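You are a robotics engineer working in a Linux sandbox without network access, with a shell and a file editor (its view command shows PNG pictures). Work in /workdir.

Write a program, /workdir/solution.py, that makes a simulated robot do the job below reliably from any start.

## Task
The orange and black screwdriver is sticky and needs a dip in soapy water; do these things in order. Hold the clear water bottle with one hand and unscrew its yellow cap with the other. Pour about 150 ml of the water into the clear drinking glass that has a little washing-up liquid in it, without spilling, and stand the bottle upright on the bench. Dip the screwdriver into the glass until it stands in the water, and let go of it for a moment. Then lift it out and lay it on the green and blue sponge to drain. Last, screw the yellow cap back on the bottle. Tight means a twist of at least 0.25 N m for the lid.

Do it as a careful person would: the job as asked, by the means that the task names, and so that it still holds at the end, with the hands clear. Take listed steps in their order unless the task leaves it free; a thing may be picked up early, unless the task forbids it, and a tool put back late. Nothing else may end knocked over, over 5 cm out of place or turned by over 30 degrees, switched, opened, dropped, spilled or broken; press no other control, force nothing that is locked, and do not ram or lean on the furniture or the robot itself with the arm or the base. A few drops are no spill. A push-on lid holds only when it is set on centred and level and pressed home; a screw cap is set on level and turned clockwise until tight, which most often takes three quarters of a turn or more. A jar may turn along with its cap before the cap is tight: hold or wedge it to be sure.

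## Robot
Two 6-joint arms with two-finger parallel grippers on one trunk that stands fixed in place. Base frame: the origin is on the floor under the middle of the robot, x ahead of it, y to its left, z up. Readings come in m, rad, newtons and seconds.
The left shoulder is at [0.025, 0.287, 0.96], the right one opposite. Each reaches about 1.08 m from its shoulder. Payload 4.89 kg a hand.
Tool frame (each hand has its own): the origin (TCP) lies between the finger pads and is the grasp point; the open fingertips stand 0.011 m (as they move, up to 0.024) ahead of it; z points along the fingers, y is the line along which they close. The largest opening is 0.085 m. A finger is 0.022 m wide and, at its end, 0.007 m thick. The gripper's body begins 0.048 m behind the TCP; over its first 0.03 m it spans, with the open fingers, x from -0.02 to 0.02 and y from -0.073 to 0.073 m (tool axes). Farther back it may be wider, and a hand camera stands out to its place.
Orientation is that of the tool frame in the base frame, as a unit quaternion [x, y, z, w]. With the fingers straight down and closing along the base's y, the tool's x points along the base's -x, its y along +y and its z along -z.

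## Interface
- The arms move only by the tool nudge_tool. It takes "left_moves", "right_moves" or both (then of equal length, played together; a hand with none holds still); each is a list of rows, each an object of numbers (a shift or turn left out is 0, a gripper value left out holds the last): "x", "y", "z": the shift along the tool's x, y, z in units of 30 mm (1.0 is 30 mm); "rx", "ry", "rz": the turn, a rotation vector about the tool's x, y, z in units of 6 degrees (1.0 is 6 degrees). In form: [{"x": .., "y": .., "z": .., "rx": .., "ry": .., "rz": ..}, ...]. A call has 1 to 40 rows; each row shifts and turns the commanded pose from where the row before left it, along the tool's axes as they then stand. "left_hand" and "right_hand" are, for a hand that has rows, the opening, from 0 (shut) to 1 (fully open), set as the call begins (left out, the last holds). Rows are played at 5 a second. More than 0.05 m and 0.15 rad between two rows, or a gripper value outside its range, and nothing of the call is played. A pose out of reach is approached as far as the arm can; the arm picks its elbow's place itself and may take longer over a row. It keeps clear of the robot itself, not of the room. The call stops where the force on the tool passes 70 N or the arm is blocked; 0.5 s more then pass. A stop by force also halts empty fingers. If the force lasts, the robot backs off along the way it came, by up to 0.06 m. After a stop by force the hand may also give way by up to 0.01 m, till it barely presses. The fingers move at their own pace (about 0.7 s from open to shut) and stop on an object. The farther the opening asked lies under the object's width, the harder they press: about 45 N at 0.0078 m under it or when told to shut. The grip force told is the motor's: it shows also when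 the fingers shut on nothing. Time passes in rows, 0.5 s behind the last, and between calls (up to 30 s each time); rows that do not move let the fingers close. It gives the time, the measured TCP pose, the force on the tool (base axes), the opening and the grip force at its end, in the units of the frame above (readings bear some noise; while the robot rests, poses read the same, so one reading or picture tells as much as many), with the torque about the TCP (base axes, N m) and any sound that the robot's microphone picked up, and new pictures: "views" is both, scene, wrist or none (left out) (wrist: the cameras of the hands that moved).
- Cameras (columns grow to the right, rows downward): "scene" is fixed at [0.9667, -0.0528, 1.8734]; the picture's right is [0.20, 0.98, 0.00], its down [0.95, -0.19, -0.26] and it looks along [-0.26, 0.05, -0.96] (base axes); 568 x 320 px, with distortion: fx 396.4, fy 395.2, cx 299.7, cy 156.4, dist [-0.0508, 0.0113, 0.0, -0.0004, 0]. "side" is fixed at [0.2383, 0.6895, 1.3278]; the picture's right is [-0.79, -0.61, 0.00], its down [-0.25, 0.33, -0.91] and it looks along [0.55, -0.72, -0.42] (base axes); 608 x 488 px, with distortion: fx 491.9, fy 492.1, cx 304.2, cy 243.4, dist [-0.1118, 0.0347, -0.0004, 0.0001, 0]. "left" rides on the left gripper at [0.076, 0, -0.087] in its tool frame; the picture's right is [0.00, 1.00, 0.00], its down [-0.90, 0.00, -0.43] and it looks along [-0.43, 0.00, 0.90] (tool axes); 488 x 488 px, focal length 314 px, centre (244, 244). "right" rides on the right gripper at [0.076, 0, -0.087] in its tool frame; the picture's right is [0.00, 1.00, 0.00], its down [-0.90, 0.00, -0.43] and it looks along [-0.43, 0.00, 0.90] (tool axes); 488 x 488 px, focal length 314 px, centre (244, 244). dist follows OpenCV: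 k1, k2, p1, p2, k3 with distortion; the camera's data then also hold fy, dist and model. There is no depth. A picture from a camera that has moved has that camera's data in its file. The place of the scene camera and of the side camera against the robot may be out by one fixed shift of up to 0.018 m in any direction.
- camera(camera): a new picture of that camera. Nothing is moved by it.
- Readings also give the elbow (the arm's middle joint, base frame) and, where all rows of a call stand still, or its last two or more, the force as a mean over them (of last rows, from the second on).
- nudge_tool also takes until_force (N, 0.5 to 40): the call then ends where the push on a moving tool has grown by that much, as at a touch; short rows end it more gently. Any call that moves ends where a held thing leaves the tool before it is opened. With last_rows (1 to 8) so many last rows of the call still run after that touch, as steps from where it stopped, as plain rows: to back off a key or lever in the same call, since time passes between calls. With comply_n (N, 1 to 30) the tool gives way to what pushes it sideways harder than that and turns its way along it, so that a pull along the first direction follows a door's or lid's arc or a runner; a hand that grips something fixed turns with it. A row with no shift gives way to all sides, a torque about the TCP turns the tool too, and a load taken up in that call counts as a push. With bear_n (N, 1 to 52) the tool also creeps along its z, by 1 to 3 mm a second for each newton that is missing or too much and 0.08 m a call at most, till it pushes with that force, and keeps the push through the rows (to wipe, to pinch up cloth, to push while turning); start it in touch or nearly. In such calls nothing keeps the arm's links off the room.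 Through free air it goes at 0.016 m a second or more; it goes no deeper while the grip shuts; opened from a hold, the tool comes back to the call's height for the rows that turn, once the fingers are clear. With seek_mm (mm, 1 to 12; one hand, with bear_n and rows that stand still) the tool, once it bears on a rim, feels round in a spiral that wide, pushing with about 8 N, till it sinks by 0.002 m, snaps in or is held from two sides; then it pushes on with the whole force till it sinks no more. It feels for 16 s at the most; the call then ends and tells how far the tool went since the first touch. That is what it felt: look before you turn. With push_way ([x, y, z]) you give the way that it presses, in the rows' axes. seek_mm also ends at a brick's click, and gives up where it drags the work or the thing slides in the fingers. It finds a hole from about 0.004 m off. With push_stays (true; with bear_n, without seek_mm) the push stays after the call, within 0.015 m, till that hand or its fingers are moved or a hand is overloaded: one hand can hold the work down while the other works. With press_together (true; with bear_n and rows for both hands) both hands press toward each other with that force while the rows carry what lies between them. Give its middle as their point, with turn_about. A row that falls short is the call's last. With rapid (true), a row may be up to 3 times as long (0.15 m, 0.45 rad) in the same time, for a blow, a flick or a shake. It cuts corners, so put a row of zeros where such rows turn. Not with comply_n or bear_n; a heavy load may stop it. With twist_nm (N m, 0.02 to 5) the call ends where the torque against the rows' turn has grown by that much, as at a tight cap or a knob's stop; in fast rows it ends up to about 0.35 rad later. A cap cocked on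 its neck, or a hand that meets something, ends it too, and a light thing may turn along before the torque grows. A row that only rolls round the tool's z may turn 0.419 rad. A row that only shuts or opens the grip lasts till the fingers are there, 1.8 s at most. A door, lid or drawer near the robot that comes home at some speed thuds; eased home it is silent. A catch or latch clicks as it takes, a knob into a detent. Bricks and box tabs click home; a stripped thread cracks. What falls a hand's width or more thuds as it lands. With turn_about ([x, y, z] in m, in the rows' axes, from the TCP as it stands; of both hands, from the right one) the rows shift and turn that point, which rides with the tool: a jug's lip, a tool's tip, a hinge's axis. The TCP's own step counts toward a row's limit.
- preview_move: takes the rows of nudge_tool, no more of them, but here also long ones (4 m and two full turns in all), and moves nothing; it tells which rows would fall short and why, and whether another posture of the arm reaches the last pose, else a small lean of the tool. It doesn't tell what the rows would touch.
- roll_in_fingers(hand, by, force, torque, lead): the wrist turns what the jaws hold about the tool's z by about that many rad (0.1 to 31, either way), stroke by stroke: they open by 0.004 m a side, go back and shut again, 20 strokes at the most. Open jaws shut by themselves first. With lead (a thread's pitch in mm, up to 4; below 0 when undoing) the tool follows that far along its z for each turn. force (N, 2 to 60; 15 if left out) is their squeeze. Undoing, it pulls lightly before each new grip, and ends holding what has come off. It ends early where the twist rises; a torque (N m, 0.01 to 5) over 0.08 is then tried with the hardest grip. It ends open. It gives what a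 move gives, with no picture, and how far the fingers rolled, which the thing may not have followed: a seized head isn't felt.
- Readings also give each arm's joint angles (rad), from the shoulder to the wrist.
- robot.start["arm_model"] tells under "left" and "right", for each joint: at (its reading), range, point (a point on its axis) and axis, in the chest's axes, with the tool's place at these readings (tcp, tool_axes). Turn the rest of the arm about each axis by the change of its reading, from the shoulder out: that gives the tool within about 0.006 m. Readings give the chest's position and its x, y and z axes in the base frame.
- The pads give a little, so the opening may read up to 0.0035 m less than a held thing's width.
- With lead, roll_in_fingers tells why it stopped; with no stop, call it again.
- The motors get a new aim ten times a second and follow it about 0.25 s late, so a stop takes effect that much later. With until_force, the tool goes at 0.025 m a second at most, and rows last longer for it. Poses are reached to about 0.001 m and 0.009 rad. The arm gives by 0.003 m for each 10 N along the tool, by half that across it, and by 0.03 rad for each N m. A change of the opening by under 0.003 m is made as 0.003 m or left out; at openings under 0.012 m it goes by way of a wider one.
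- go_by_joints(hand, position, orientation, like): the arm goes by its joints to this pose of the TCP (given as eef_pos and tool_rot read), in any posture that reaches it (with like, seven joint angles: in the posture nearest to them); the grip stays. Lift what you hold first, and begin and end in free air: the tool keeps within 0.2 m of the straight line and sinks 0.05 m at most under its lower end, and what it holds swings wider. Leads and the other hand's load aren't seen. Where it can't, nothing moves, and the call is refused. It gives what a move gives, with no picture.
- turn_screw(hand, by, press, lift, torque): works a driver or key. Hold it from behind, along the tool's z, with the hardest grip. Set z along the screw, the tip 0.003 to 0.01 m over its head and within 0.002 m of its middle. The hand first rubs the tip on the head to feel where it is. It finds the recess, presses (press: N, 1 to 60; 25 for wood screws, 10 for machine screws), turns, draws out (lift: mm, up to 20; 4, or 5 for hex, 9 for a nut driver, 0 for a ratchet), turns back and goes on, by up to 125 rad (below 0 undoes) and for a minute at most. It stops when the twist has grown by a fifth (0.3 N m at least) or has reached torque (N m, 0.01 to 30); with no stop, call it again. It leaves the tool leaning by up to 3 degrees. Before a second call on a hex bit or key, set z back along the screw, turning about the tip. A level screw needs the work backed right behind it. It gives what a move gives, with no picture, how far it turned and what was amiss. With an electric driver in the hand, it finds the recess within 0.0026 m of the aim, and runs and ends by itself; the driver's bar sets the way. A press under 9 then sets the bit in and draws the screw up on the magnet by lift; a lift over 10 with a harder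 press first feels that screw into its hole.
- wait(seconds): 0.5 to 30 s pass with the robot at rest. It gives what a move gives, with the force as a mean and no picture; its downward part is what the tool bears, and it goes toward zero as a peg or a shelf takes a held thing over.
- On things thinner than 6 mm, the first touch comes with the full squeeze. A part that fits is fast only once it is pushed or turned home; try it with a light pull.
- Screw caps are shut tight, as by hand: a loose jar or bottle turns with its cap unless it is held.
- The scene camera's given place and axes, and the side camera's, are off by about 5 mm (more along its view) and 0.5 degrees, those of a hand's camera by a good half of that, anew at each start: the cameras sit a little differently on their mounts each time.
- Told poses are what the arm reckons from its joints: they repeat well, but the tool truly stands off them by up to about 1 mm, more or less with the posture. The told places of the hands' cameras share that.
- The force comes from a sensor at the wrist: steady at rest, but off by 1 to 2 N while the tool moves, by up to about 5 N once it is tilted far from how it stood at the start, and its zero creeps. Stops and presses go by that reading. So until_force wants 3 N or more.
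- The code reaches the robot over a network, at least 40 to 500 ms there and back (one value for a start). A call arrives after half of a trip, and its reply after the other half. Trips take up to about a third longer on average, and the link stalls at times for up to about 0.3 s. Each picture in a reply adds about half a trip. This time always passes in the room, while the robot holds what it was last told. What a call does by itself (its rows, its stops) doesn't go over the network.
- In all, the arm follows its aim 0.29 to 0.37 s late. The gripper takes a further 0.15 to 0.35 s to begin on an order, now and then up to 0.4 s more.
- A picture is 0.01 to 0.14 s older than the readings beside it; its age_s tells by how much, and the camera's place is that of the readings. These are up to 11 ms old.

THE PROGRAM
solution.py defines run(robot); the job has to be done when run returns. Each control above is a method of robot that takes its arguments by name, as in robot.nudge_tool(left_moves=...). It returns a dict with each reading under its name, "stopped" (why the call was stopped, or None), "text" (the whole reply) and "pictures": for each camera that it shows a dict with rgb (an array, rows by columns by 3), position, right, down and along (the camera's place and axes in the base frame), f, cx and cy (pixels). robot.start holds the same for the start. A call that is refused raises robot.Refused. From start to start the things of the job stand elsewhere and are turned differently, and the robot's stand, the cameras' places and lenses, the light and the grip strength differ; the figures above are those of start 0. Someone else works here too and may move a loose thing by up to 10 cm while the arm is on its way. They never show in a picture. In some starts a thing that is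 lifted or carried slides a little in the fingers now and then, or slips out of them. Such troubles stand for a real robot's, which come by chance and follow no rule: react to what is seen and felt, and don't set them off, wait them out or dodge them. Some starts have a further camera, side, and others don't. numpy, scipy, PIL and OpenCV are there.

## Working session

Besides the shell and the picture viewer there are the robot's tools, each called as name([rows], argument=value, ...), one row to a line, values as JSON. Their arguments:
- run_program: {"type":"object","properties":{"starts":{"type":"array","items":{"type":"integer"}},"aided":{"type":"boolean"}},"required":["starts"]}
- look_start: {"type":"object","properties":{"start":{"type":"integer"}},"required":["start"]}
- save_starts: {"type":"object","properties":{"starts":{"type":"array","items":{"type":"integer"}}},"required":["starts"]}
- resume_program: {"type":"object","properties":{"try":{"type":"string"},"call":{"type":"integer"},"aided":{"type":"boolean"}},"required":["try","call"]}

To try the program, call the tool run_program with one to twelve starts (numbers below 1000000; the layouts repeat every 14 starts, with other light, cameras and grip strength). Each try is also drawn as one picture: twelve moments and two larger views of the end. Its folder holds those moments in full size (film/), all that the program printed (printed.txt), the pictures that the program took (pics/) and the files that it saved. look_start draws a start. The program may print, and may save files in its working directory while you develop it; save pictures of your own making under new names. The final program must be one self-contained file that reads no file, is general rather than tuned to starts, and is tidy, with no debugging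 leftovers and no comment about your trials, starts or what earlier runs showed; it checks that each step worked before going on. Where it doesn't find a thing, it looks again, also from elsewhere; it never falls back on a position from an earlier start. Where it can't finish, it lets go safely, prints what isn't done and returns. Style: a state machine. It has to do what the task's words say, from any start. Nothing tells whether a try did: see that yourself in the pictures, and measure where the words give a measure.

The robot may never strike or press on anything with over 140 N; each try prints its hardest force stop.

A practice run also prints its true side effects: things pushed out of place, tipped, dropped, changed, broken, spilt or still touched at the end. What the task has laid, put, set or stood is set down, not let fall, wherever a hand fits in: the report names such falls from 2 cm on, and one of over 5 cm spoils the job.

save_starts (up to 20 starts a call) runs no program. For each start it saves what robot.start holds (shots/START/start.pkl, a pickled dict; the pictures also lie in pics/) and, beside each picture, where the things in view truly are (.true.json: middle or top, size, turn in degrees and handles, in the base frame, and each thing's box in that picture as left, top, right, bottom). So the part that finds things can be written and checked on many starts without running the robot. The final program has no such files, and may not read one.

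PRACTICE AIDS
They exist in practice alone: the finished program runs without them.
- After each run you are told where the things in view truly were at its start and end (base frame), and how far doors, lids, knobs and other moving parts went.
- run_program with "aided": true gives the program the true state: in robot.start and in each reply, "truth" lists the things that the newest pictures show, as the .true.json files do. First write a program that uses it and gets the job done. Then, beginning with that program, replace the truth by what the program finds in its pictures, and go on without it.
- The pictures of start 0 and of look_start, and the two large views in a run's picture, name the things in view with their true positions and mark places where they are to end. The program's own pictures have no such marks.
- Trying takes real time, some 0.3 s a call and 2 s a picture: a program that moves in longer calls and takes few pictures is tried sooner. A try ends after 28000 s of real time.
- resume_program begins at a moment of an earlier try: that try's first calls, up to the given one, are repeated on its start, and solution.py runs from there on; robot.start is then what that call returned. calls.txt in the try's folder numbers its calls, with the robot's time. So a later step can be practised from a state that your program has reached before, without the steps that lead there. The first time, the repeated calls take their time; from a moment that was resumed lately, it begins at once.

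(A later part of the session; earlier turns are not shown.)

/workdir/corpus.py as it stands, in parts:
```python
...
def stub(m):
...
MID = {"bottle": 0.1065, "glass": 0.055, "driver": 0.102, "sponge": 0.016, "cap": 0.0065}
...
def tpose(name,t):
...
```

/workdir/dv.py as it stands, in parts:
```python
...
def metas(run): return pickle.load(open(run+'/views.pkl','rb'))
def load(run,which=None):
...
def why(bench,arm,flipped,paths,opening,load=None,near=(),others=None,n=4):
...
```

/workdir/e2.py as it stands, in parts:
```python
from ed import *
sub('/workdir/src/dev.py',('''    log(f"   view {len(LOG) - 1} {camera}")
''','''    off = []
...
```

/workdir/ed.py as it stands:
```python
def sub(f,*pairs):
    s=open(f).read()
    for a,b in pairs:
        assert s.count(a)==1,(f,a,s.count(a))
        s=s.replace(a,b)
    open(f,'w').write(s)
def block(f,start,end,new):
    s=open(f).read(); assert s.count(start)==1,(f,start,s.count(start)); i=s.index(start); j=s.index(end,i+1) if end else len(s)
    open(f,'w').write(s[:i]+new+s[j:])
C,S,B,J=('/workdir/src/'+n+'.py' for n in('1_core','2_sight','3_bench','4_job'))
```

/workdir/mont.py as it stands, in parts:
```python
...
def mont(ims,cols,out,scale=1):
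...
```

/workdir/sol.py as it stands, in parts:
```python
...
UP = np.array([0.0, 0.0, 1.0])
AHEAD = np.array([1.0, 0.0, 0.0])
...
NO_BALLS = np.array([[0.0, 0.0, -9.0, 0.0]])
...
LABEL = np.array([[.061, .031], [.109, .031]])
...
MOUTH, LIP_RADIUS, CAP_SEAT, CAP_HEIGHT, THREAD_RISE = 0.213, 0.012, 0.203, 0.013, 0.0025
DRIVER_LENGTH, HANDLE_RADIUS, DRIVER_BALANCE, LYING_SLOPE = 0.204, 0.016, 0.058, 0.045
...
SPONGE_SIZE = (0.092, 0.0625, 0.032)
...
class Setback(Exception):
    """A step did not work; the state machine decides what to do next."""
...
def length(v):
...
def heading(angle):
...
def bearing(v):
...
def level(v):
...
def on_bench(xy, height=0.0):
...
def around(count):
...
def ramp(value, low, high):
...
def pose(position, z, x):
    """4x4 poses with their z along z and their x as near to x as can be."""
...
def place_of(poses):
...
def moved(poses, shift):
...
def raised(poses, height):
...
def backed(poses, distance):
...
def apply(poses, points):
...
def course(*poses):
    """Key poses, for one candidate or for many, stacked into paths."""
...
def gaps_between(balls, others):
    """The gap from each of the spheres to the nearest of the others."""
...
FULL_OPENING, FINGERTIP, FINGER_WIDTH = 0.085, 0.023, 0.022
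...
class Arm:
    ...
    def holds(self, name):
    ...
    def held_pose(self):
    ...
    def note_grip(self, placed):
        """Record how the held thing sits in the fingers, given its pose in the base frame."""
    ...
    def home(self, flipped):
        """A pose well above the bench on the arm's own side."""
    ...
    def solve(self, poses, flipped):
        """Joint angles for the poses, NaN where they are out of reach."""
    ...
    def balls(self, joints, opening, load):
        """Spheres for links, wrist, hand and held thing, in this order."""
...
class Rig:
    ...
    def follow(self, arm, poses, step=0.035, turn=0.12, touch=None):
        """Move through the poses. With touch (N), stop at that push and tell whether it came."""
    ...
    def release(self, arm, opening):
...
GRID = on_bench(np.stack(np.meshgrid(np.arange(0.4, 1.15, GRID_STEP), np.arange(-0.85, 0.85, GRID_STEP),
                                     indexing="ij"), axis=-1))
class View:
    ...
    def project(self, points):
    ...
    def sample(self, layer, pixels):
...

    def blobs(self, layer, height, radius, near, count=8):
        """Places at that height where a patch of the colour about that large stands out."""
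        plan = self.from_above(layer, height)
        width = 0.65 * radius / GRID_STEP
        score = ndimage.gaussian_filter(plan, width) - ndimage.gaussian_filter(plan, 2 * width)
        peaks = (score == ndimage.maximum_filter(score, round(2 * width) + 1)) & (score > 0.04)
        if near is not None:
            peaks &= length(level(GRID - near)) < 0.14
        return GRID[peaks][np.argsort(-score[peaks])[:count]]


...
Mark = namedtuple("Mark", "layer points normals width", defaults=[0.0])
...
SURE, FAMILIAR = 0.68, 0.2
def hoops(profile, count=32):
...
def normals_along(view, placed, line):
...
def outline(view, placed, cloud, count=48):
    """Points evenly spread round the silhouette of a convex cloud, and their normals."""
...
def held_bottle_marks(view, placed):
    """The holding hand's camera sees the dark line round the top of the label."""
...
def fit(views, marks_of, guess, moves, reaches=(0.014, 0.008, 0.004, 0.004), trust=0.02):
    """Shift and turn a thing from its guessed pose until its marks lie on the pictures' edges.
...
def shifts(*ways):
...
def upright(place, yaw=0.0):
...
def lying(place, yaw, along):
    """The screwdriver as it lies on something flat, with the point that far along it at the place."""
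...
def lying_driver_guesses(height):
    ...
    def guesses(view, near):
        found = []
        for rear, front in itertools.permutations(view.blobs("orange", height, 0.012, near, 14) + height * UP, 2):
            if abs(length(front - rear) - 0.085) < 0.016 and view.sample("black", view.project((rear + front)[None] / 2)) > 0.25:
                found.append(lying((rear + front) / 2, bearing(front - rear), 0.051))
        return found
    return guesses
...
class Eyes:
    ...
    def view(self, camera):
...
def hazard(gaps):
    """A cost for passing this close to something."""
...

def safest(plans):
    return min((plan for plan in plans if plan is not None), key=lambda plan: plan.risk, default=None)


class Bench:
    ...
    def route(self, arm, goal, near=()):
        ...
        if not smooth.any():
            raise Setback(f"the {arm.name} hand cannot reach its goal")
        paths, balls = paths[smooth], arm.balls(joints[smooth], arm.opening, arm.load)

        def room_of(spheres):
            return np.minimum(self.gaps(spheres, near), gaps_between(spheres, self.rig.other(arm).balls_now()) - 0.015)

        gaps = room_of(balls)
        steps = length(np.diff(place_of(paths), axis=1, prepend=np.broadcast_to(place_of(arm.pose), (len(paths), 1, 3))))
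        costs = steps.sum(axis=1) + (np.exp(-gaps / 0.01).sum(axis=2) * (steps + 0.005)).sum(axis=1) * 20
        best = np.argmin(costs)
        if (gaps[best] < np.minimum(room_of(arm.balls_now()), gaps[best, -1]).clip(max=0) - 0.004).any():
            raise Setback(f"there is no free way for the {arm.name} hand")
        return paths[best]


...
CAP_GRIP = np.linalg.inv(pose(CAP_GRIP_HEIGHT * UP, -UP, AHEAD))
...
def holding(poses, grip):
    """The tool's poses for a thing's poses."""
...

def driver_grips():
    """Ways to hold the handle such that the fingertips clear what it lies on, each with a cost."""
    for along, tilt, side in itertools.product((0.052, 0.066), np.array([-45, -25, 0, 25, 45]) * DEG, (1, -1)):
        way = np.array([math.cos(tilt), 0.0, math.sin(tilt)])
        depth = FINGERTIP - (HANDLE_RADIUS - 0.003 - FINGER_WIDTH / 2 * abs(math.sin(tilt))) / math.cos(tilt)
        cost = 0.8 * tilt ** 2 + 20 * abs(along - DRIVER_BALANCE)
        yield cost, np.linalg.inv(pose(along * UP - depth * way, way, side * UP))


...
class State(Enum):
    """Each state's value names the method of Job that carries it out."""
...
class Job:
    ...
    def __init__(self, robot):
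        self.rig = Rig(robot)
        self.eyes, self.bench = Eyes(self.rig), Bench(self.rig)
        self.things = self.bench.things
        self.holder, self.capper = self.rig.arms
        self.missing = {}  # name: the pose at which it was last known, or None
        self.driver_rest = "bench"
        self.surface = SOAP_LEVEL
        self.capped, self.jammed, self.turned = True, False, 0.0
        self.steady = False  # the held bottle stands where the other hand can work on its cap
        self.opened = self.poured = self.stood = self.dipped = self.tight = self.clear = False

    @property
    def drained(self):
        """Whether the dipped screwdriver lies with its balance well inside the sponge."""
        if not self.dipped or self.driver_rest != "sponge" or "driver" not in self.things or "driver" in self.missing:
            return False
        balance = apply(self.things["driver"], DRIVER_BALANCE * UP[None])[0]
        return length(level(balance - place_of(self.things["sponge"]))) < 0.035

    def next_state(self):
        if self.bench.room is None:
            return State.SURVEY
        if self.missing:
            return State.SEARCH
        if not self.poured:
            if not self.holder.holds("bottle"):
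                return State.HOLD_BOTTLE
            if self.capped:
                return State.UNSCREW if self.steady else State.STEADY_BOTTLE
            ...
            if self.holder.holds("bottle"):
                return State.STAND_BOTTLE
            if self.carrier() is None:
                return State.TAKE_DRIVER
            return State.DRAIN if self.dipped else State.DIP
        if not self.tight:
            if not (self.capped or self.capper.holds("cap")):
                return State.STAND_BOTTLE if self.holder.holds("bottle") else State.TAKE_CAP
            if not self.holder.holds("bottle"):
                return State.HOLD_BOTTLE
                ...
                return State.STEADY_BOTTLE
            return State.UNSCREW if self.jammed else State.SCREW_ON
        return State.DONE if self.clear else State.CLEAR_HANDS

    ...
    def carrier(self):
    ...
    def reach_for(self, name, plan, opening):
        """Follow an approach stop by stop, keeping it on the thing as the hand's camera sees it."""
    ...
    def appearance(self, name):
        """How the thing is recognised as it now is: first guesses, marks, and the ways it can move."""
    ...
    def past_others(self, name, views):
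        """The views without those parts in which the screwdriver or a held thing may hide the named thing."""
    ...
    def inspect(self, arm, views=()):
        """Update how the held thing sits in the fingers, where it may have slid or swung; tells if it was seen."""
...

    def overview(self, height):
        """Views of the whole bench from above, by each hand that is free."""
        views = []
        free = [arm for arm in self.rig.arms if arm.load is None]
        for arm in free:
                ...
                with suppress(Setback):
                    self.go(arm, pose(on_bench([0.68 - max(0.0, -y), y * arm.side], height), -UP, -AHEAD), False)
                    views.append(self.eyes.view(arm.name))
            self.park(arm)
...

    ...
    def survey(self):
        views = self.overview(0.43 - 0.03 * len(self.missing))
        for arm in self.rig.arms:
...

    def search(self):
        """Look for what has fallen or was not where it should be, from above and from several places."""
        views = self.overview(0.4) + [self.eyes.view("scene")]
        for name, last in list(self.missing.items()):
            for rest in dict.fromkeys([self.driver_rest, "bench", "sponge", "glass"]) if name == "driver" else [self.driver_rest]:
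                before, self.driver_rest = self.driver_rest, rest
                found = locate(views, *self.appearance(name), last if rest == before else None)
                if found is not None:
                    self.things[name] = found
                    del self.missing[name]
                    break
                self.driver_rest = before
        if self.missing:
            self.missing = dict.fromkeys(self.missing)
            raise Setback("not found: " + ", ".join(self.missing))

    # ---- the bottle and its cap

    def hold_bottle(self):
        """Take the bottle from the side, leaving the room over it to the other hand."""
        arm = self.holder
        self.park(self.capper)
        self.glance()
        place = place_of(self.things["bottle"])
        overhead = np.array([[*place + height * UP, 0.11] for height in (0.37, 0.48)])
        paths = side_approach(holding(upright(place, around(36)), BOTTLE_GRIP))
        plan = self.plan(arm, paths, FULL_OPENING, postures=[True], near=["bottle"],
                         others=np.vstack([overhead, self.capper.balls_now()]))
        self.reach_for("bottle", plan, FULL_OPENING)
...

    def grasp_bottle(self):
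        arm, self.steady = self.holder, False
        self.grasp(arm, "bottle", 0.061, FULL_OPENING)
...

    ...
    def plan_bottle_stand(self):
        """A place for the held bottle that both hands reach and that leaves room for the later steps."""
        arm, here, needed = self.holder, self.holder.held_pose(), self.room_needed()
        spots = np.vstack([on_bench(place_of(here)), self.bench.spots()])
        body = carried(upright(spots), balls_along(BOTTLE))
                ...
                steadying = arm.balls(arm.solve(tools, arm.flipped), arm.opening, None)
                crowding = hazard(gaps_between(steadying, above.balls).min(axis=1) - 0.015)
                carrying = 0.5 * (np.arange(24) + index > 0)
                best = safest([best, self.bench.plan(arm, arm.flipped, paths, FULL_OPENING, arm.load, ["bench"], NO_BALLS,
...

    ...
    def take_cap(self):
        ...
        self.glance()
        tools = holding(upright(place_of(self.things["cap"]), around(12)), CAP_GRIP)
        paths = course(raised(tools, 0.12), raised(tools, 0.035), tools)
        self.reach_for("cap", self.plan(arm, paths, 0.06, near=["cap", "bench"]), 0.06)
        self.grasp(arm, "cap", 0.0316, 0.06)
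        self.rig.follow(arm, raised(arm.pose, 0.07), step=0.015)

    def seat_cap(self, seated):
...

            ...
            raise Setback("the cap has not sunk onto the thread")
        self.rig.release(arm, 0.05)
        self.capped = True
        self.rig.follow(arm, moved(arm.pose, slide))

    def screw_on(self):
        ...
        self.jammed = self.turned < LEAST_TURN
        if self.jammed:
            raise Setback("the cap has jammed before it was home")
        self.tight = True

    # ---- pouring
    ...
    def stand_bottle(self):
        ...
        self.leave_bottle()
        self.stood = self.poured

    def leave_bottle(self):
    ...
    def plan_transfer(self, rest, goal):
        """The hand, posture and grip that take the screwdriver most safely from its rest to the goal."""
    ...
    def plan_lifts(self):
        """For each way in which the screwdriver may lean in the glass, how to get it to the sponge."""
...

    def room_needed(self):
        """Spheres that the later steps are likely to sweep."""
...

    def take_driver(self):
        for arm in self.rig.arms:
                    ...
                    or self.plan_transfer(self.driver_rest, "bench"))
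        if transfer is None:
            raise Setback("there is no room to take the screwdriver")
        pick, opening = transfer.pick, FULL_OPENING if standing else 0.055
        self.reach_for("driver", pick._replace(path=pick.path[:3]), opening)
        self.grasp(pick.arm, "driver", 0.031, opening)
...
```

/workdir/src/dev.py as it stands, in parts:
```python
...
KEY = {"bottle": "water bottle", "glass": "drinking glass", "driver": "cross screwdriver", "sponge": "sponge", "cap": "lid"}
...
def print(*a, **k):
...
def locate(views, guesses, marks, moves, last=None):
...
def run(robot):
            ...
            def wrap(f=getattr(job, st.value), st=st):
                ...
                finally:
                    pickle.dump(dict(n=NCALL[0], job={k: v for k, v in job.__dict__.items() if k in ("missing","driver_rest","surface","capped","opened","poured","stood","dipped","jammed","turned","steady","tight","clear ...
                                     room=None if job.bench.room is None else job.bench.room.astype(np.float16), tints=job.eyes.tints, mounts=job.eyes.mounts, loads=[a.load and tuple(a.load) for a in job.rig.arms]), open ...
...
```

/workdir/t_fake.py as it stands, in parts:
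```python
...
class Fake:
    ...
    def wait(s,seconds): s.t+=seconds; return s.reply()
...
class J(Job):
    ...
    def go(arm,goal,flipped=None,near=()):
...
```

```bash
cd /workdir && cat > t_hb.py <<'EOF'
from corpus import *
def held_cases(runs):
    for r in runs:
        L=metas(r); idx=[i for i,m in enumerate(L) if m['camera']=='left' and m['arms'][0][2] and m['arms'][0][2][0]=='bottle' and 'water bottle' in m['truth']]
        for v,m in load(r,idx):
            P=m['arms'][0][0]@m['arms'][0][2][1]; t=m['truth']['water bottle']
            yield r,v,m,P,moved(P,np.array(t['centre'])-place_of(P)-MID['bottle']*P[:3,2])
if __name__=='__main__':
    ims=[]
    for s,ks in ((109,(0,2)),(118,(0,)),(116,(0,4,9))):
        C=list(held_cases([f'runs/020_start{s}']))
        for k in ks:
            r,v,m,P,T=C[k]; im=np.ascontiguousarray(v.camera['rgb'][...,::-1]).copy()
            for mk in held_bottle_marks(v,T):
                for p in v.project(apply(T,mk.points)): cv2.circle(im,tuple(int(x) for x in p),1,(0,0,255),-1)
            ims.append(im)
    mont(ims,3,'v/hb.png',1.0)
EOF
python3 t_hb.py
```

```text
(no output)
```

View /workdir/v/hb.png

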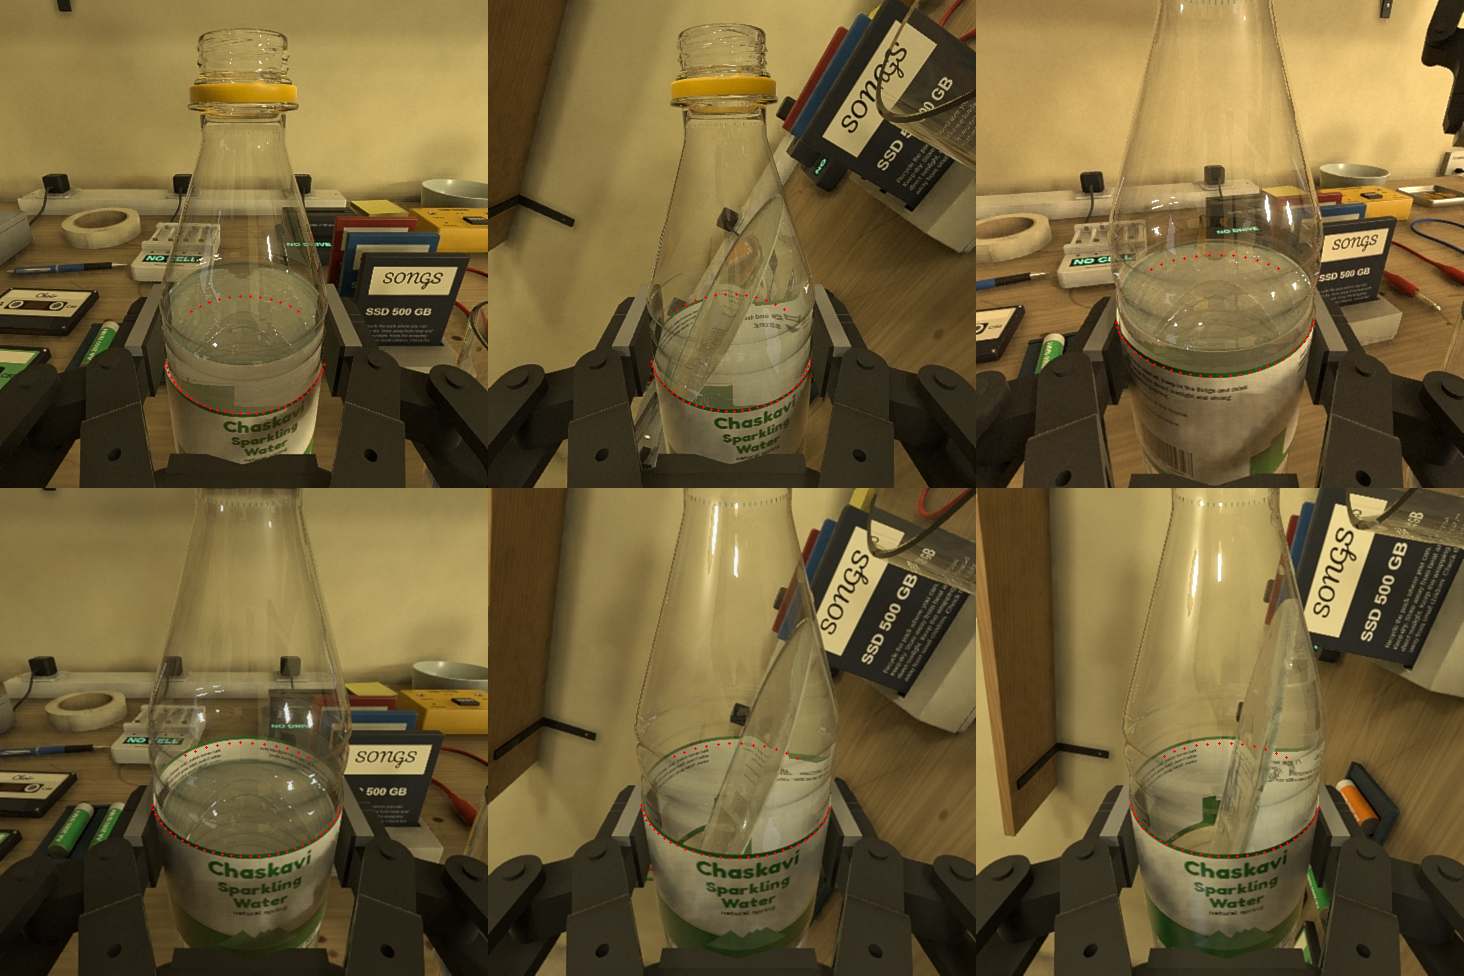

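```bash
cd /workdir && cat > t_hb2.py <<'EOF'
from t_hb import *
import sol,pickle,os
from multiprocessing import Pool
def marks_v(layer,R,H,W,walls,ring):
    def f(view,placed):
        facing = bearing(apply(np.linalg.inv(placed), view.place[None])[0])
        arc=R*heading(facing+np.linspace(-1.15,1.15,36))+H*UP
        M=[Mark(layer,arc,normals_along(view,placed,arc),W)]
        if walls:
            pts,nrm=outline(view,placed,hoops(np.array([[.136,walls],[.19,.0135]]),64),64)
            k=(pts[:,2]>.142)&(pts[:,2]<.185); M.append(Mark('shade',pts[k],nrm[k],0.0008))
        return M
    return f
VAR={'shade':marks_v('shade',.031,.1083,.0012,0,0),'red':marks_v('red',.031,.1083,.0012,0,0),'green':marks_v('green',.031,.1083,.0012,0,0),'red+w':marks_v('red',.031,.1083,.0012,.032,0),'shade+w':marks_v('shade',.031,.1083,.0012,.032,0)}
def work(r):
    out=[]
    for r,v,m,P,T in list(held_cases([r]))[::2]:
        A=m['arms'][0][0][:3,:3]; mv=shifts(A[:,0],A[:,2]); row={}
        for k,f in VAR.items():
            s=fit([v],f,T,mv,(0.004,0.002,0.002)); e=place_of(s.pose-T)@A*1000
            null=[]
            for dx,dz in itertools.product((-24,-12,0,12,24),(-16,0,16)):
                o=fit([v],f,moved(T,A@[dx/1000,0,dz/1000]),mv,(0.008,0.004,0.002,0.002)); d=length(place_of(o.pose-s.pose))
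                null.append((o.quality,d))
            null=np.array(null); row[k]=[e[0],e[2],s.quality,null[null[:,1]>0.005,0].max(initial=0),(null[:,1]<0.003).sum()]
        out.append(row)
    return out
if __name__=='__main__':
    R=sum(Pool(4).map(work,sorted(glob.glob('runs/020_*'))),[])
    for k in VAR:
        a=np.array([r[k] for r in R]); print(k,len(a),'mean',a.mean(0).round(2),'sd',a.std(0).round(2),'min',a.min(0).round(2),'max',a.max(0).round(2),'wrong best',(a[:,3]>a[:,2]).sum())
EOF
OMP_NUM_THREADS=1 python3 t_hb2.py
```

```text
shade 98 mean [ 2.13 -1.57  0.83  0.73  3.87] sd [3.31 2.79 0.09 0.16 1.54] min [-7.38 -7.7   0.55  0.46  0.  ] max [9.82 6.27 1.   1.   7.  ] wrong best 33
red 98 mean [0.07 0.25 0.68 0.31 5.39] sd [3.14 2.57 0.23 0.21 2.29] min [ -7.51 -10.02   0.08   0.02   0.  ] max [14.8   5.89  0.99  0.9   8.  ] wrong best 24
green 98 mean [-0.23  0.52  0.75  0.32  5.83] sd [3.33 2.63 0.2  0.25 2.07] min [ -7.52 -14.92   0.14   0.     0.  ] max [21.45  6.57  1.    1.    8.  ] wrong best 18
red+w 98 mean [-3.85  3.6   0.67  0.43  3.97] sd [2.14 1.87 0.16 0.1  1.49] min [-9.35 -2.61  0.2   0.27  0.  ] max [3.46 7.78 0.96 0.8  8.  ] wrong best 12
shade+w 98 mean [-3.16  2.94  0.7   0.58  3.11] sd [2.66 2.21 0.12 0.08 1.48] min [-9.23 -2.81  0.38  0.4   0.  ] max [3.51 7.29 0.95 0.86 6.  ] wrong best 21
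```

```bash
cd /workdir && cat > slides.py <<'EOF'
from corpus import *
for r in sys.argv[1:]:
    prev={}; 
    for i,m in enumerate(metas(r)):
        for k,(P,o,l) in enumerate(m['arms']):
            if not l: prev.pop(k,None); continue
            t=m['truth'].get(KEY[l[0]])
            if not t: continue
            c=apply(np.linalg.inv(P),np.array([t['centre']]))[0]*1000
            if k in prev and prev[k][0]==l[0] and length(c-prev[k][1])>3.5: print(r[-8:],i,m['state'],l[0],(c-prev[k][1]).round(0),'gravity',(-P[2,:3]).round(1))
            if k not in prev and l[0]!='bottle':
                d=c-(place_of(l[1])+MID[l[0]]*l[1][:3,2])*1000
                if length(d)>(7 if l[0]=='driver' else 3.5): print(r[-8:],i,m['state'],l[0],'first',d.round(0))
            prev[k]=(l[0],c)
EOF
python3 slides.py runs/010_* runs/011_* runs/012_* runs/020_* 2>&1 | tail -40
```

```text
0_start2 60 DRAIN driver first [-5. -2. -6.]
_start10 13 POUR bottle [-4.  0. -1.] gravity [-1. -0. -0.]
_start10 15 POUR bottle [-5. -0. -3.] gravity [-0.5  0.9 -0.1]
_start10 28 STAND_BOTTLE bottle [-5. -0. -3.] gravity [-1.  0.  0.]
start100 61 HOLD_BOTTLE cap [ 0. -1. -4.] gravity [0. 0. 1.]
start101 47 DRAIN driver first [ 5. -0. -6.]
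start102 39 DRAIN driver first [ 4.  0. -7.]
start105 19 POUR bottle [-3. -1. -2.] gravity [-0.3  1.   0. ]
start107 13 POUR bottle [-11.  -0.  -1.] gravity [-1.  0.  0.]
start107 37 DRAIN driver first [12. -4.  9.]
start109 13 POUR bottle [-26.  -0.   1.] gravity [-1.  0. -0.]
start109 27 POUR bottle [-2. -0. -3.] gravity [-0.2  1.   0. ]
start109 61 SCREW_ON cap [-0. -0. -4.] gravity [-0. -0.  1.]
```

```bash
cd /workdir && cat > t_hb3.py <<'EOF'
from t_hb import *
from multiprocessing import Pool
def marks_v(layers,R=.031,H=.1083,W=.0012,span=1.1):
    def f(view,placed):
        facing = bearing(apply(np.linalg.inv(placed), view.place[None])[0])
        arc=R*heading(facing+np.linspace(-span,span,32))+H*UP
        return [Mark(l,arc,normals_along(view,placed,arc),W) for l in layers]
    return f
VAR={'shade':marks_v(['shade']),'green':marks_v(['green']),'pale':marks_v(['pale']),'red':marks_v(['red']),'g+s':marks_v(['green','shade']),'r+s':marks_v(['red','shade']),'g.9':marks_v(['green'],span=0.9),'r.9':marks_v(['red'],span=0.9)}
def work(r):
    out=[]
    for r,v,m,P,T in list(held_cases([r]))[::2]:
        A=m['arms'][0][0][:3,:3]; mv=shifts(A[:,0]); row={}
        for k,f in VAR.items():
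            S=[fit([v],f,moved(T,A[:,0]*dx/1000),mv,(0.004,0.002,0.001)) for dx in np.arange(-27,30,5)]
            e=np.array([place_of(s.pose-T)@A[:,0]*1000 for s in S]); q=np.array([s.quality for s in S]); ok=np.abs(e)<3
            row[k]=[e[q.argmax()],q[ok].max(initial=0),q[~ok].max(initial=0)]
        out.append(row)
    return out
if __name__=='__main__':
    R=sum(Pool(4).map(work,sorted(glob.glob('runs/020_*'))),[])
    for k in VAR:
        a=np.array([r[k] for r in R]); print(k,len(a),'median',np.median(a,0).round(2),'min',a.min(0).round(2),'max',a.max(0).round(2),'wrong best',(a[:,2]>a[:,1]).sum(),'margin',np.sort(a[:,1]-a[:,2])[:6].round(2))
EOF
OMP_NUM_THREADS=1 python3 t_hb3.py
```

```text
shade 98 median [0.32 0.77 0.54] min [-7.37  0.47  0.35] max [24.28  0.96  0.7 ] wrong best 6 margin [-0.04 -0.03 -0.02 -0.01 -0.   -0.  ]
green 98 median [0.45 0.76 0.12] min [-7.86  0.14  0.  ] max [2.13 1.   0.44] wrong best 1 margin [-0.03  0.    0.01  0.19  0.2   0.28]
pale 98 median [-21.23   0.21   0.37] min [-46.14   0.     0.17] max [30.92  0.53  0.67] wrong best 81 margin [-0.63 -0.55 -0.53 -0.51 -0.49 -0.49]
red 98 median [0.43 0.7  0.09] min [-1.61  0.08  0.  ] max [17.8   0.97  0.43] wrong best 2 margin [-0.09 -0.06  0.02  0.16  0.23  0.24]
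g+s 98 median [0.43 0.75 0.32] min [-2.28  0.34  0.2 ] max [2.01 0.92 0.49] wrong best 0 margin [0.03 0.11 0.17 0.19 0.2  0.24]
r+s 98 median [0.38 0.72 0.31] min [-2.3   0.32  0.19] max [1.98 0.91 0.45] wrong best 0 margin [0.02 0.08 0.1  0.17 0.18 0.18]
g.9 98 median [0.44 0.86 0.13] min [-8.27  0.17  0.  ] max [2.13 1.   0.45] wrong best 3 margin [-0.05 -0.04 -0.04  0.19  0.27  0.27]
r.9 98 median [0.44 0.77 0.09] min [-1.64  0.08  0.  ] max [17.83  0.98  0.41] wrong best 2 margin [-0.08 -0.06  0.02  0.2   0.2   0.22]
```

```bash
cd /workdir && python3 - <<'EOF'
from ed import *
block(S,'def held_bottle_marks','def liquid_column','''def held_bottle_marks(view, placed):
    """The holding hand's camera sees the dark green line round the top of the label."""
    facing = bearing(apply(np.linalg.inv(placed), view.place[None])[0])
    arc = LABEL[1, 1] * heading(facing + np.linspace(-0.95, 0.95, 32)) + (LABEL[1, 0] - 0.0007) * UP
    return [Mark(layer, arc, normals_along(view, placed, arc), 0.0012) for layer in ("green", "shade")]


''')
block(J,'        placed = arm.held_pose()\n        marks = held','        seen = sighting.quality > SURE - 0.1','''        placed, marks, moves, angles = arm.held_pose(), self.appearance(name)[1], shifts(ahead, along), [0.0]
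        if name == "bottle":
            marks, moves = held_bottle_marks, shifts(placed[:3, 2])
        if name == "driver":
            swing = 10 * np.concatenate([np.cross(across, place_of(placed - arm.pose)), across])
            moves, angles = np.vstack([shifts(ahead, 0.5 * along), swing]), [0.0, -0.25, 0.25, -0.5, 0.5]
        sighting = fit(views, marks, placed, moves)
        if sighting.quality < SURE:
            for slide, angle in itertools.product(np.arange(-2, 4) * 0.012, angles):
                slip = pose(np.zeros(3), np.array([math.sin(angle), 0.0, math.cos(angle)]), AHEAD)
                other = fit(views, marks, backed(arm.pose @ slip @ arm.load.pose, slide), moves)
                sighting = max(sighting, other, key=lambda each: each.quality)
''')
EOF
python3 build.py && cat > t_hb4.py <<'EOF'
from t_hb import *
from multiprocessing import Pool
def work(r):
    out=[]
    for n,(r,v,m,P,T) in enumerate(list(held_cases([r]))):
        for dx in (0,(12,25,-10,35)[n%4]):
            j=stub(m); a=j.holder; a.note_grip(moved(T,T[:3,2]*dx/1000))
            class E: view=lambda s,c:v
            j.eyes=E(); ok=j.inspect(a); out.append((dx,ok,length(place_of(a.held_pose()-T))*1000))
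    return out
if __name__=='__main__':
    a=np.array(sum(Pool(4).map(work,sorted(glob.glob('runs/020_*'))),[]))
    for dx in np.unique(a[:,0]):
        b=a[a[:,0]==dx]; print(dx,len(b),'seen',b[:,1].sum(),'err when seen',np.sort(b[b[:,1]>0,2])[-4:].round(1))
EOF
OMP_NUM_THREADS=1 python3 t_hb4.py; cat > t.py <<'EOF'
from corpus import *
V=load('runs/020_start119',[47,50,52,55]); ims=[]
for v,m in V:
    T=tpose('driver',m['truth'][KEY['driver']]); j=stub(m); j.driver_rest='bench'; g,mk,mv=j.appearance('driver')
    s=fit([v],mk,T,mv); G=g(v,place_of(j.things['driver'])); print(m['i'],m['camera'],'q at truth',round(s.quality,2),'guesses',[(length(place_of(x-T)).round(3),round(fit([v],mk,x,mv).quality,2)) for x in G], 'from last',length(place_of(T-j.things['driver'])).round(3),length(level(apply(T,np.array([.01*UP,.092*UP]))-place_of(j.things['driver']))))
    im=np.ascontiguousarray(v.camera['rgb'][...,::-1]); ims.append(cv2.resize(im,(400,400)))
mont(ims,4,'v/a.png',1.0)
EOF
python3 t.py
```

```text
-10.0 46 seen 45.0 err when seen [1.3 1.4 1.6 2. ]
0.0 187 seen 180.0 err when seen [0. 0. 0. 0.]
12.0 52 seen 50.0 err when seen [1.2 1.4 1.5 2. ]
25.0 47 seen 45.0 err when seen [1.2 1.4 1.4 2.5]
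35.0 42 seen 40.0 err when seen [1.3 1.3 1.4 3. ]
47 right q at truth 0.91 guesses [] from last 0.061 [0.069 0.145]
50 right q at truth 0.96 guesses [] from last 0.061 [0.069 0.145]
52 scene q at truth 0.94 guesses [] from last 0.061 [0.069 0.145]
55 right q at truth 0.93 guesses [(np.float64(0.093), np.float64(0.53)), (np.float64(0.012), np.float64(0.92))] from last 0.035 [0.005 0.087]
```

View /workdir/v/a.png

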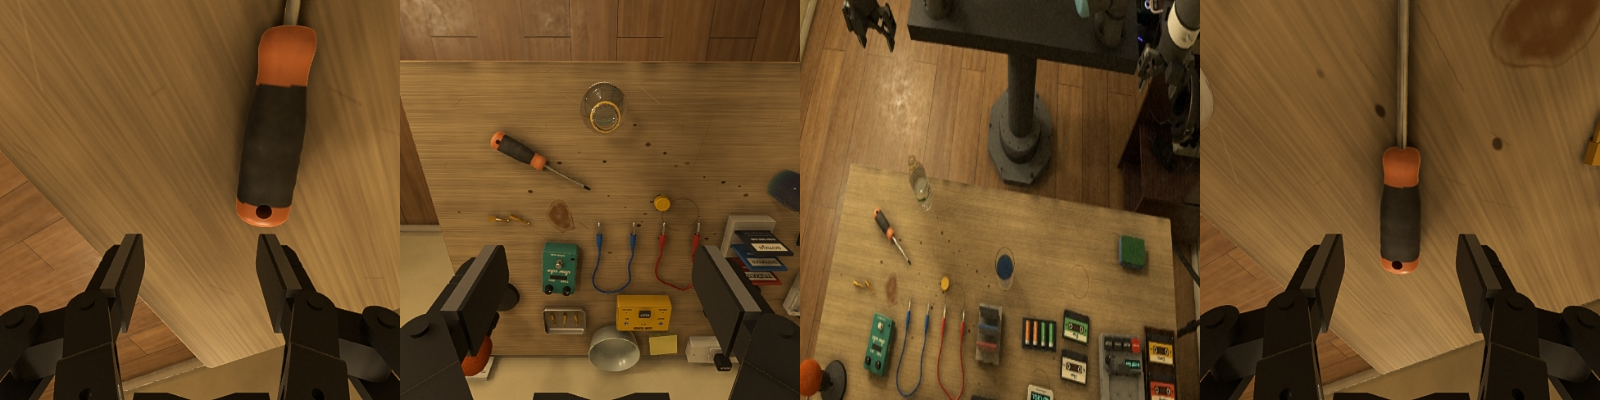

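```bash
cd /workdir && cat > st.py <<'EOF'
"""job_at(run,n): a Job on the kinematic fake robot with the beliefs of runs/X/stateN.pkl"""
from t_fake import *
def job_at(run,n=None,cls=Job):
    fs=sorted(glob.glob(run+'/state*.pkl'),key=lambda f:int(f.split('state')[-1][:-4])); f=fs[-1] if n is None else f'{run}/state{n}.pkl'
    s=pickle.load(open(f,'rb')); j=cls(Fake(0)); j.__dict__.update(s['job']); j.things.update(s['things']); j.bench.edge=s['edge']; j.bench.room=s['room'].astype(float)
    for a in j.rig.robot.arms.values(): a.joints=a.solve(a.home(False),False); a.pose=a.home(False)
    j.rig.wait(1)
    return j
EOF
cat > t.py <<'EOF'
from st import *
j=job_at('runs/020_start111')
tools = holding(upright(place_of(j.things["cap"]), around(12)), CAP_GRIP)
paths = course(raised(tools, 0.12), raised(tools, 0.035), tools)
for fl in (0,1): why(j.bench,j.capper,fl,paths,0.06,None,['cap','bench'],n=2)
EOF
python3 t.py
```

```text
  why right flipped=0: 12 paths, 12 reachable, 12 usable
    cand 0 gap -0.004 bottle key 2 ball 9 at [ 0.752 -0.16   1.016  0.058] free 0.036 z [ 0.  0. -1.]
    cand 1 gap -0.004 bottle key 2 ball 9 at [ 0.752 -0.16   1.016  0.058] free 0.007 z [ 0.  0. -1.]
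  why right flipped=1: 12 paths, 0 reachable, 0 usable
```

```bash
cd /workdir && for f in $(grep -l "left the tool" runs/01[0-2]_*/log.txt runs/020_*/log.txt); do echo $f; grep -B2 "left the tool" $f | grep -v TEXT | sed 's/  */ /g' | cut -c1-250; done; grep -h "after" runs/020_start117/log.txt | grep -E "DRAIN|SEARCH" | cut -c1-200
```

```text
runs/010_start2/log.txt
 after TAKE_CAP #232 cpu 24 {'glass': [0.663, -0.036], 'sponge': [0.674, 0.251], 'bottle': [0.741, 0.075], 'driver': [0.641, 0.19]}
HOLD_BOTTLE
 #233 t=546.0 nudge_tool right {'right_moves': 24} [ 0.7304 -0.5017 0.9222] F [-0.1 0. 0.2] w 0.0 stopped in row 7 (right hand): the held thing left the tool; the commanded pose is now the measured one
runs/012_start100/log.txt
 #144 t=354.3 nudge_tool right {'right_moves': 5, 'until_force': 10} [ 0.7286 -0.3417 0.7742] F [ 0. -0.7 0.6] w 0.0552 
 #145 t=356.7 nudge_tool right {'right_moves': 1, 'right_hand': 0.0} [ 0.7286 -0.3417 0.7745] F [0.1 0.3 0.9] w 0.0331 
 #146 t=359.5 nudge_tool right {'right_moves': 10} [ 0.7279 -0.3414 0.8647] F [-0.1 -0.1 0.2] w 0.0 stopped in row 10 (right hand): the held thing left the tool; the commanded pose is now the measured one
runs/012_start105/log.txt
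 after TAKE_CAP #200 cpu 13 {'glass': [0.794, -0.005], 'sponge': [0.687, 0.503], 'bottle': [0.644, -0.366], 'driver': [0.695, 0.579]}
HOLD_BOTTLE
 #201 t=482.5 nudge_tool right {'right_moves': 30} [ 0.7739 -0.2543 0.9803] F [-0.5 0.1 0.1] w 0.0092 stopped in row 9 (right hand): the held thing left the tool; the commanded pose is now the measured one
runs/012_start107/log.txt
 locate q [0.0, 0.66, 0.93, 1.0]
 after SEARCH #207 cpu 13 {'glass': [0.79, -0.203], 'sponge': [0.792, 0.302], 'cap': [0.758, -0.52], 'bottle': [0.656, -0.169]}
 #208 t=436.0 nudge_tool left {'left_moves': 23} [0.7349 0.064 0.9013] F [0.2 0.2 0.1] w 0.0 stopped in row 19 (left hand): the held thing left the tool; the commanded pose is now the measured one
runs/020_start117/log.txt
 #150 t=329.1 nudge_tool right {'right_moves': 5, 'until_force': 10} [ 0.8309 -0.5922 0.7746] F [-0.5 -0.1 1.1] w 0.055 
 #151 t=330.8 nudge_tool right {'right_moves': 1, 'right_hand': 0.0} [ 0.8309 -0.5922 0.7747] F [-0.9 -0.1 0.9] w 0.0333 
 #152 t=332.8 nudge_tool right {'right_moves': 10} [ 0.8314 -0.592 0.834 ] F [-0.4 0.2 0.3] w 0.0 stopped in row 7 (right hand): the held thing left the tool; the commanded pose is now the measured one
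--
 #226 t=506.0 nudge_tool right {'right_moves': 3, 'until_force': 10} [ 0.8479 -0.4008 0.775 ] F [ 0.1 -0.7 0.9] w 0.0602 
 #227 t=507.7 nudge_tool right {'right_moves': 1, 'right_hand': 0.0} [ 0.8479 -0.401 0.7747] F [ 0. -0.6 0.6] w 0.0314 
 #228 t=509.6 nudge_tool right {'right_moves': 7} [ 0.8479 -0.4008 0.8423] F [-0.5 -0.5 0.2] w 0.0 stopped in row 7 (right hand): the held thing left the tool; the commanded pose is now the measured one
 after SEARCH #167 cpu 8 {'glass': [0.881, -0.207], 'sponge': [0.773, 0.26], 'cap': [0.846, -0.401], 'bottle': [0.69, -0.123], 'driver': [0.876, -0.612]}
 after DRAIN #218 cpu 12 {'glass': [0.881, -0.207], 'sponge': [0.773, 0.256], 'cap': [0.846, -0.401], 'bottle': [0.69, -0.123], 'driver': [0.811, 0.194]}
 after SEARCH #242 cpu 12 {'glass': [0.881, -0.207], 'sponge': [0.773, 0.256], 'bottle': [0.69, -0.123], 'driver': [0.811, 0.194], 'cap': [0.857, -0.4]}
```

```bash
cd /workdir && python3 - <<'EOF'
from ed import *
sub(S,('''    def blobs(self, layer, height, radius, near, count=8):
''','''    def blobs(self, layer, height, radius, near, count=8, within=0.14):
'''),('length(level(GRID - near)) < 0.14','length(level(GRID - near)) < within'),
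('''        for rear, front in itertools.permutations(view.blobs("orange", height, 0.012, near, 14) + height * UP, 2):
            if abs(length(front - rear) - 0.085) < 0.016 and view.sample("black", view.project((rear + front)[None] / 2)) > 0.25:
                found.append(lying((rear + front) / 2, bearing(front - rear), 0.051))
''','''        patches = view.blobs("orange", height, 0.012, near, count=14, within=0.24) + height * UP
        for rear, front in itertools.permutations(patches, 2):
            middle = (rear + front) / 2
            if abs(length(front - rear) - 0.085) < 0.016 and view.sample("black", view.project(middle[None])) > 0.25:
                found.append(lying(middle, bearing(front - rear), 0.051))
'''))
sub(B,('''        steps = length(np.diff(place_of(paths), axis=1, prepend=np.broadcast_to(place_of(arm.pose), (len(paths), 1, 3))))
        costs = steps.sum(axis=1) + (np.exp(-gaps / 0.01).sum(axis=2) * (steps + 0.005)).sum(axis=1) * 20
''','''        places = place_of(paths)
        steps = length(np.diff(places, axis=1, prepend=np.tile(place_of(arm.pose), (len(paths), 1, 1))))
        over_floor = 0.0 if arm.load is None else ramp(self.edge - places[..., 0], -0.06, -0.02)
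        costs = (steps * (1 + 2 * over_floor) + 20 * (steps + 0.005) * np.exp(-gaps / 0.01).sum(axis=2)).sum(axis=1)
'''),
('''def driver_grips():''','''def cap_pick(place):
    tools = holding(upright(place, around(12)), CAP_GRIP)
    return course(raised(tools, 0.12), raised(tools, 0.035), tools)


def driver_grips():'''))
sub(J,('''        self.steady = False  # the held bottle stands where the other hand can work on its cap
''','''        self.steady = False  # the held bottle stands where the other hand can work on its cap
        self.crowded = False  # the standing bottle may be in the way
        self.overviews = 0
'''),
('''        if not self.dipped or self.driver_rest != "sponge" or "driver" not in self.things or "driver" in self.missing:
            return False
        balance = apply(self.things["driver"], DRIVER_BALANCE * UP[None])[0]
        return length(level(balance - place_of(self.things["sponge"]))) < 0.035
''','''        lies = self.driver_rest == "sponge" and "driver" in self.things and "driver" not in self.missing
        return self.dipped and lies and self.over_sponge(self.things["driver"], 0.008)

    def over_sponge(self, driver, margin=0.0):
        balance = apply(np.linalg.inv(self.things["sponge"]) @ driver, DRIVER_BALANCE * UP[None])[0]
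        return all(np.abs(balance[:2]) < np.divide(SPONGE_SIZE[:2], 2) - margin)
'''),
('''                return State.STAND_BOTTLE
            if self.carrier() is None:
                return State.TAKE_DRIVER
''','''                return State.STAND_BOTTLE
            if self.carrier() is None:
                return State.HOLD_BOTTLE if self.crowded else State.TAKE_DRIVER
'''),
('''            if not (self.capped or self.capper.holds("cap")):
                return State.STAND_BOTTLE if self.holder.holds("bottle") else State.TAKE_CAP
''',''),
('''            return State.UNSCREW if self.jammed else State.SCREW_ON
''','''            if self.jammed:
                return State.UNSCREW
            return State.SCREW_ON if self.capped or self.capper.holds("cap") else State.TAKE_CAP
'''),
('''    def overview(self, height):
        """Views of the whole bench from above, by each hand that is free."""
        views = []
''','''    def overview(self):
        """Views of the whole bench from above, by each hand that is free, each time from other places."""
        height, shift = ((0.43, 0.0), (0.38, 0.06), (0.47, -0.05))[self.overviews % 3]
        self.overviews += 1
        views = []
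'''),
('''                    self.go(arm, pose(on_bench([0.68 - max(0.0, -y), y * arm.side], height), -UP, -AHEAD), False)
''','''                    place = on_bench([0.68 - max(0.0, -y), (y + shift) * arm.side], height)
                    self.go(arm, pose(place, -UP, -AHEAD), False)
'''),
('self.overview(0.43 - 0.03 * len(self.missing))','self.overview()'),
('''        plan = self.plan(arm, paths, FULL_OPENING, postures=[True], near=["bottle"],
''','''        crowding = self.crowding_the_cap(arm.balls(arm.solve(paths[:, -1], True), FULL_OPENING, None))
        plan = self.plan(arm, paths, FULL_OPENING, crowding, postures=[True], near=["bottle"],
'''),
('''    def grasp_bottle(self):
''','''    def cap_room(self):
        """Spheres that the capping hand will sweep when it takes the cap from the bench."""
        plan = None
        if "cap" in self.things:
            paths = cap_pick(place_of(self.things["cap"]))
            plan = self.bench.plan(self.capper, False, paths, 0.06, None, ["cap", "bench"], NO_BALLS)
        return NO_BALLS if plan is None else plan.balls

    def grasp_bottle(self):
'''),
('''        crowding = self.crowding_the_cap(arm.balls(arm.solve(paths[:, -1], True), FULL_OPENING, None))
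''','''        crowding = shunning(arm.balls(arm.solve(paths[:, -1], True), FULL_OPENING, None), self.cap_room())
'''),
('''        arm, here, needed = self.holder, self.holder.held_pose(), self.room_needed()
''','''        arm, here, cap_room = self.holder, self.holder.held_pose(), self.cap_room()
        needed = np.vstack([cap_room, self.driver_room()])
'''),
('''                crowding = hazard(gaps_between(steadying, above.balls).min(axis=1) - 0.015)
''','''                crowding = 4 * shunning(steadying, above.balls) + shunning(steadying, cap_room)
'''),
('''        tools = holding(upright(place_of(self.things["cap"]), around(12)), CAP_GRIP)
        paths = course(raised(tools, 0.12), raised(tools, 0.035), tools)
        self.reach_for("cap", self.plan(arm, paths, 0.06, near=["cap", "bench"]), 0.06)
''','''        try:
            plan = self.plan(arm, cap_pick(place_of(self.things["cap"])), 0.06, near=["cap", "bench"])
        except Setback:
            self.steady = False
            raise
        self.reach_for("cap", plan, 0.06)
'''),
('''        self.rig.release(arm, 0.05)
        self.capped = True
        self.rig.follow(arm, moved(arm.pose, slide))
''','''        centred = moved(seated, level(place_of(arm.held_pose() - seated)) + THREAD_RISE * UP)
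        self.rig.release(arm, 0.05)
        self.capped = True
        self.rig.follow(arm, centred)
'''),
('''        self.stood = self.poured
''','''        self.stood, self.crowded = self.poured, False
'''),
('''        if transfer is None:
            raise Setback("there is no room to take the screwdriver")
''','''        if transfer is None:
            self.crowded = True
            raise Setback("there is no room to take the screwdriver")
'''))
block(J,'    def search(self):','    # ---- the bottle and its cap','''    def search(self):
        """Look for what has fallen or was not where it should be: near its last place, then anywhere."""
        views = self.overview() + [self.eyes.view("scene")]
        for name, last in list(self.missing.items()):
            found = self.find_driver(views, last) if name == "driver" else locate(views, *self.appearance(name), last)
            if found is not None:
                self.things[name] = found
                del self.missing[name]
        if self.missing:
            self.missing = dict.fromkeys(self.missing)
            raise Setback("not found: " + ", ".join(self.missing))

    def find_driver(self, views, last):
        """The screwdriver may lie on the bench or on the sponge, or stand in the glass."""
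        before = self.driver_rest
        for self.driver_rest in dict.fromkeys([before, "bench", "sponge", "glass"]):
            found = locate(views, *self.appearance("driver"), last if self.driver_rest == before else None)
            if found is not None and (self.driver_rest == "glass"
                                      or self.over_sponge(found) == (self.driver_rest == "sponge")):
                return found
        self.driver_rest = before
        return None

''')
block(J,'    def room_needed(self):','    def take_driver','''    def driver_room(self):
        """Spheres that the screwdriver's remaining moves are likely to sweep."""
        transfers = []
        if self.poured and not self.drained and "driver" in self.things:
            transfers.append(self.plan_transfer(self.driver_rest, "sponge" if self.dipped else "glass"))
            if not self.dipped:
                transfers.append(safest(self.plan_lifts()))
        return np.vstack([NO_BALLS] + [plan.balls for each in transfers if each for plan in (each.pick, each.place)])

''')
sub(B,('def safest(plans):','''def shunning(balls, others):
    """For each candidate's spheres, a bounded cost for coming close to the others."""
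    return np.minimum(hazard(gaps_between(balls, others).min(axis=-1) - 0.015), 5.0)


def safest(plans):'''))
sub('/workdir/src/dev.py',('"jammed","turned",','"jammed","turned","crowded","overviews",'))
EOF
python3 build.py dev && cat > fk.sh <<'EOF'
#!/bin/bash
# fk.sh [seed]: dry run of all layouts, only problems and a count
export OMP_NUM_THREADS=1 OPENBLAS_NUM_THREADS=1
P=${1:+-p $1}
for i in 0 1 2 3; do python3 t_fake.py $P $(seq $i 4 13) > v/f$i.txt 2>&1 & done; wait
cat v/f[0-3].txt | grep -c " OK "; cat v/f[0-3].txt | grep -E "FAIL|setback|Error|File" | cut -c1-200
EOF
chmod +x fk.sh; ./fk.sh; cat v/f[0-3].txt | sed 's/.*\]//' | cut -c1-100; for s in 1 2 3; do ./fk.sh $s; done
```

```text
14
 HOLD0.6 TAKE0.0 SCRE0.1
 HOLD0.6 TAKE0.0 SCRE0.5
 HOLD0.7 TAKE0.0 SCRE0.1
 HOLD0.6 TAKE0.1 SCRE0.1
 HOLD0.4 TAKE0.1 SCRE0.1
 HOLD0.6 TAKE0.1 SCRE0.1
 HOLD0.6 TAKE0.0 SCRE0.1
 HOLD0.3 TAKE0.2 SCRE0.1
 HOLD0.6 TAKE0.1 SCRE0.3
 HOLD0.7 TAKE0.1 SCRE0.1
 HOLD0.8 TAKE0.0 SCRE0.1
 HOLD0.7 TAKE0.1 SCRE0.1
 HOLD0.7 TAKE0.1 SCRE0.1
 HOLD0.3 TAKE0.1 SCRE0.1
14
14
14
```

```bash
cd /workdir && cat > t_gl.py <<'EOF'
from corpus import *
from multiprocessing import Pool
def work(r):
    L=metas(r); out=[]
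    idx=[i for i,m in enumerate(L) if m['camera']!='scene' and (m['state']=='POUR' and m['camera']=='right' or m['state']=='DIP')]
    dip=[i for i in idx if L[i]['state']=='DIP']; idx=[i for i in idx if L[i]['state']=='POUR' or L[i]['camera']==L[dip[0]]['camera']]
    for v,m in load(r,idx):
        j=stub(m); G=j.things['glass']; g,mk,mv=j.appearance('glass'); w,=j.past_others('glass',[v])
        s=fit([w],mk,G,mv); null=[fit([w],mk,moved(G,d*heading(a)),mv) for d in (0.04,0.08) for a in around(6)]
        null=[n.quality for n in null if length(place_of(n.pose-G))>0.015]
        out.append((m['state']=='DIP',s.quality,length(place_of(s.pose-G))*1000,max(null,default=0),m['surface']))
    return out
if __name__=='__main__':
    a=np.array(sum(Pool(4).map(work,sorted(glob.glob('runs/020_*')+glob.glob('runs/012_*'))),[]))
    for d in (0,1):
        b=a[a[:,0]==d]; print(len(b),'q',np.sort(b[:,1])[:8].round(2),'shift',np.sort(b[:,2])[-8:].round(1),'null',np.sort(b[:,3])[-8:].round(2))
    print(a[np.argsort(a[:,1])[:6]])
EOF
OMP_NUM_THREADS=1 python3 t_gl.py
```

```text
299 q [0. 0. 0. 0. 0. 0. 0. 0.] shift [ 4.3  4.4  5.3  9.1 10.3 11.3 15.  16.5] null [0.55 0.56 0.56 0.56 0.57 0.58 0.59 0.65]
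19 q [0.75 0.75 0.77 0.78 0.8  0.83 0.83 0.83] shift [3.7 3.9 4.1 4.4 4.7 4.8 6.4 7. ] null [0.34 0.34 0.36 0.39 0.39 0.4  0.44 0.45]
[[0.    0.    0.    0.    0.018]
 [0.    0.    0.    0.097 0.018]
 [0.    0.    0.    0.    0.018]
 [0.    0.    0.    0.274 0.018]
 [0.    0.    0.    0.125 0.018]
 [0.    0.    0.    0.    0.018]]
```

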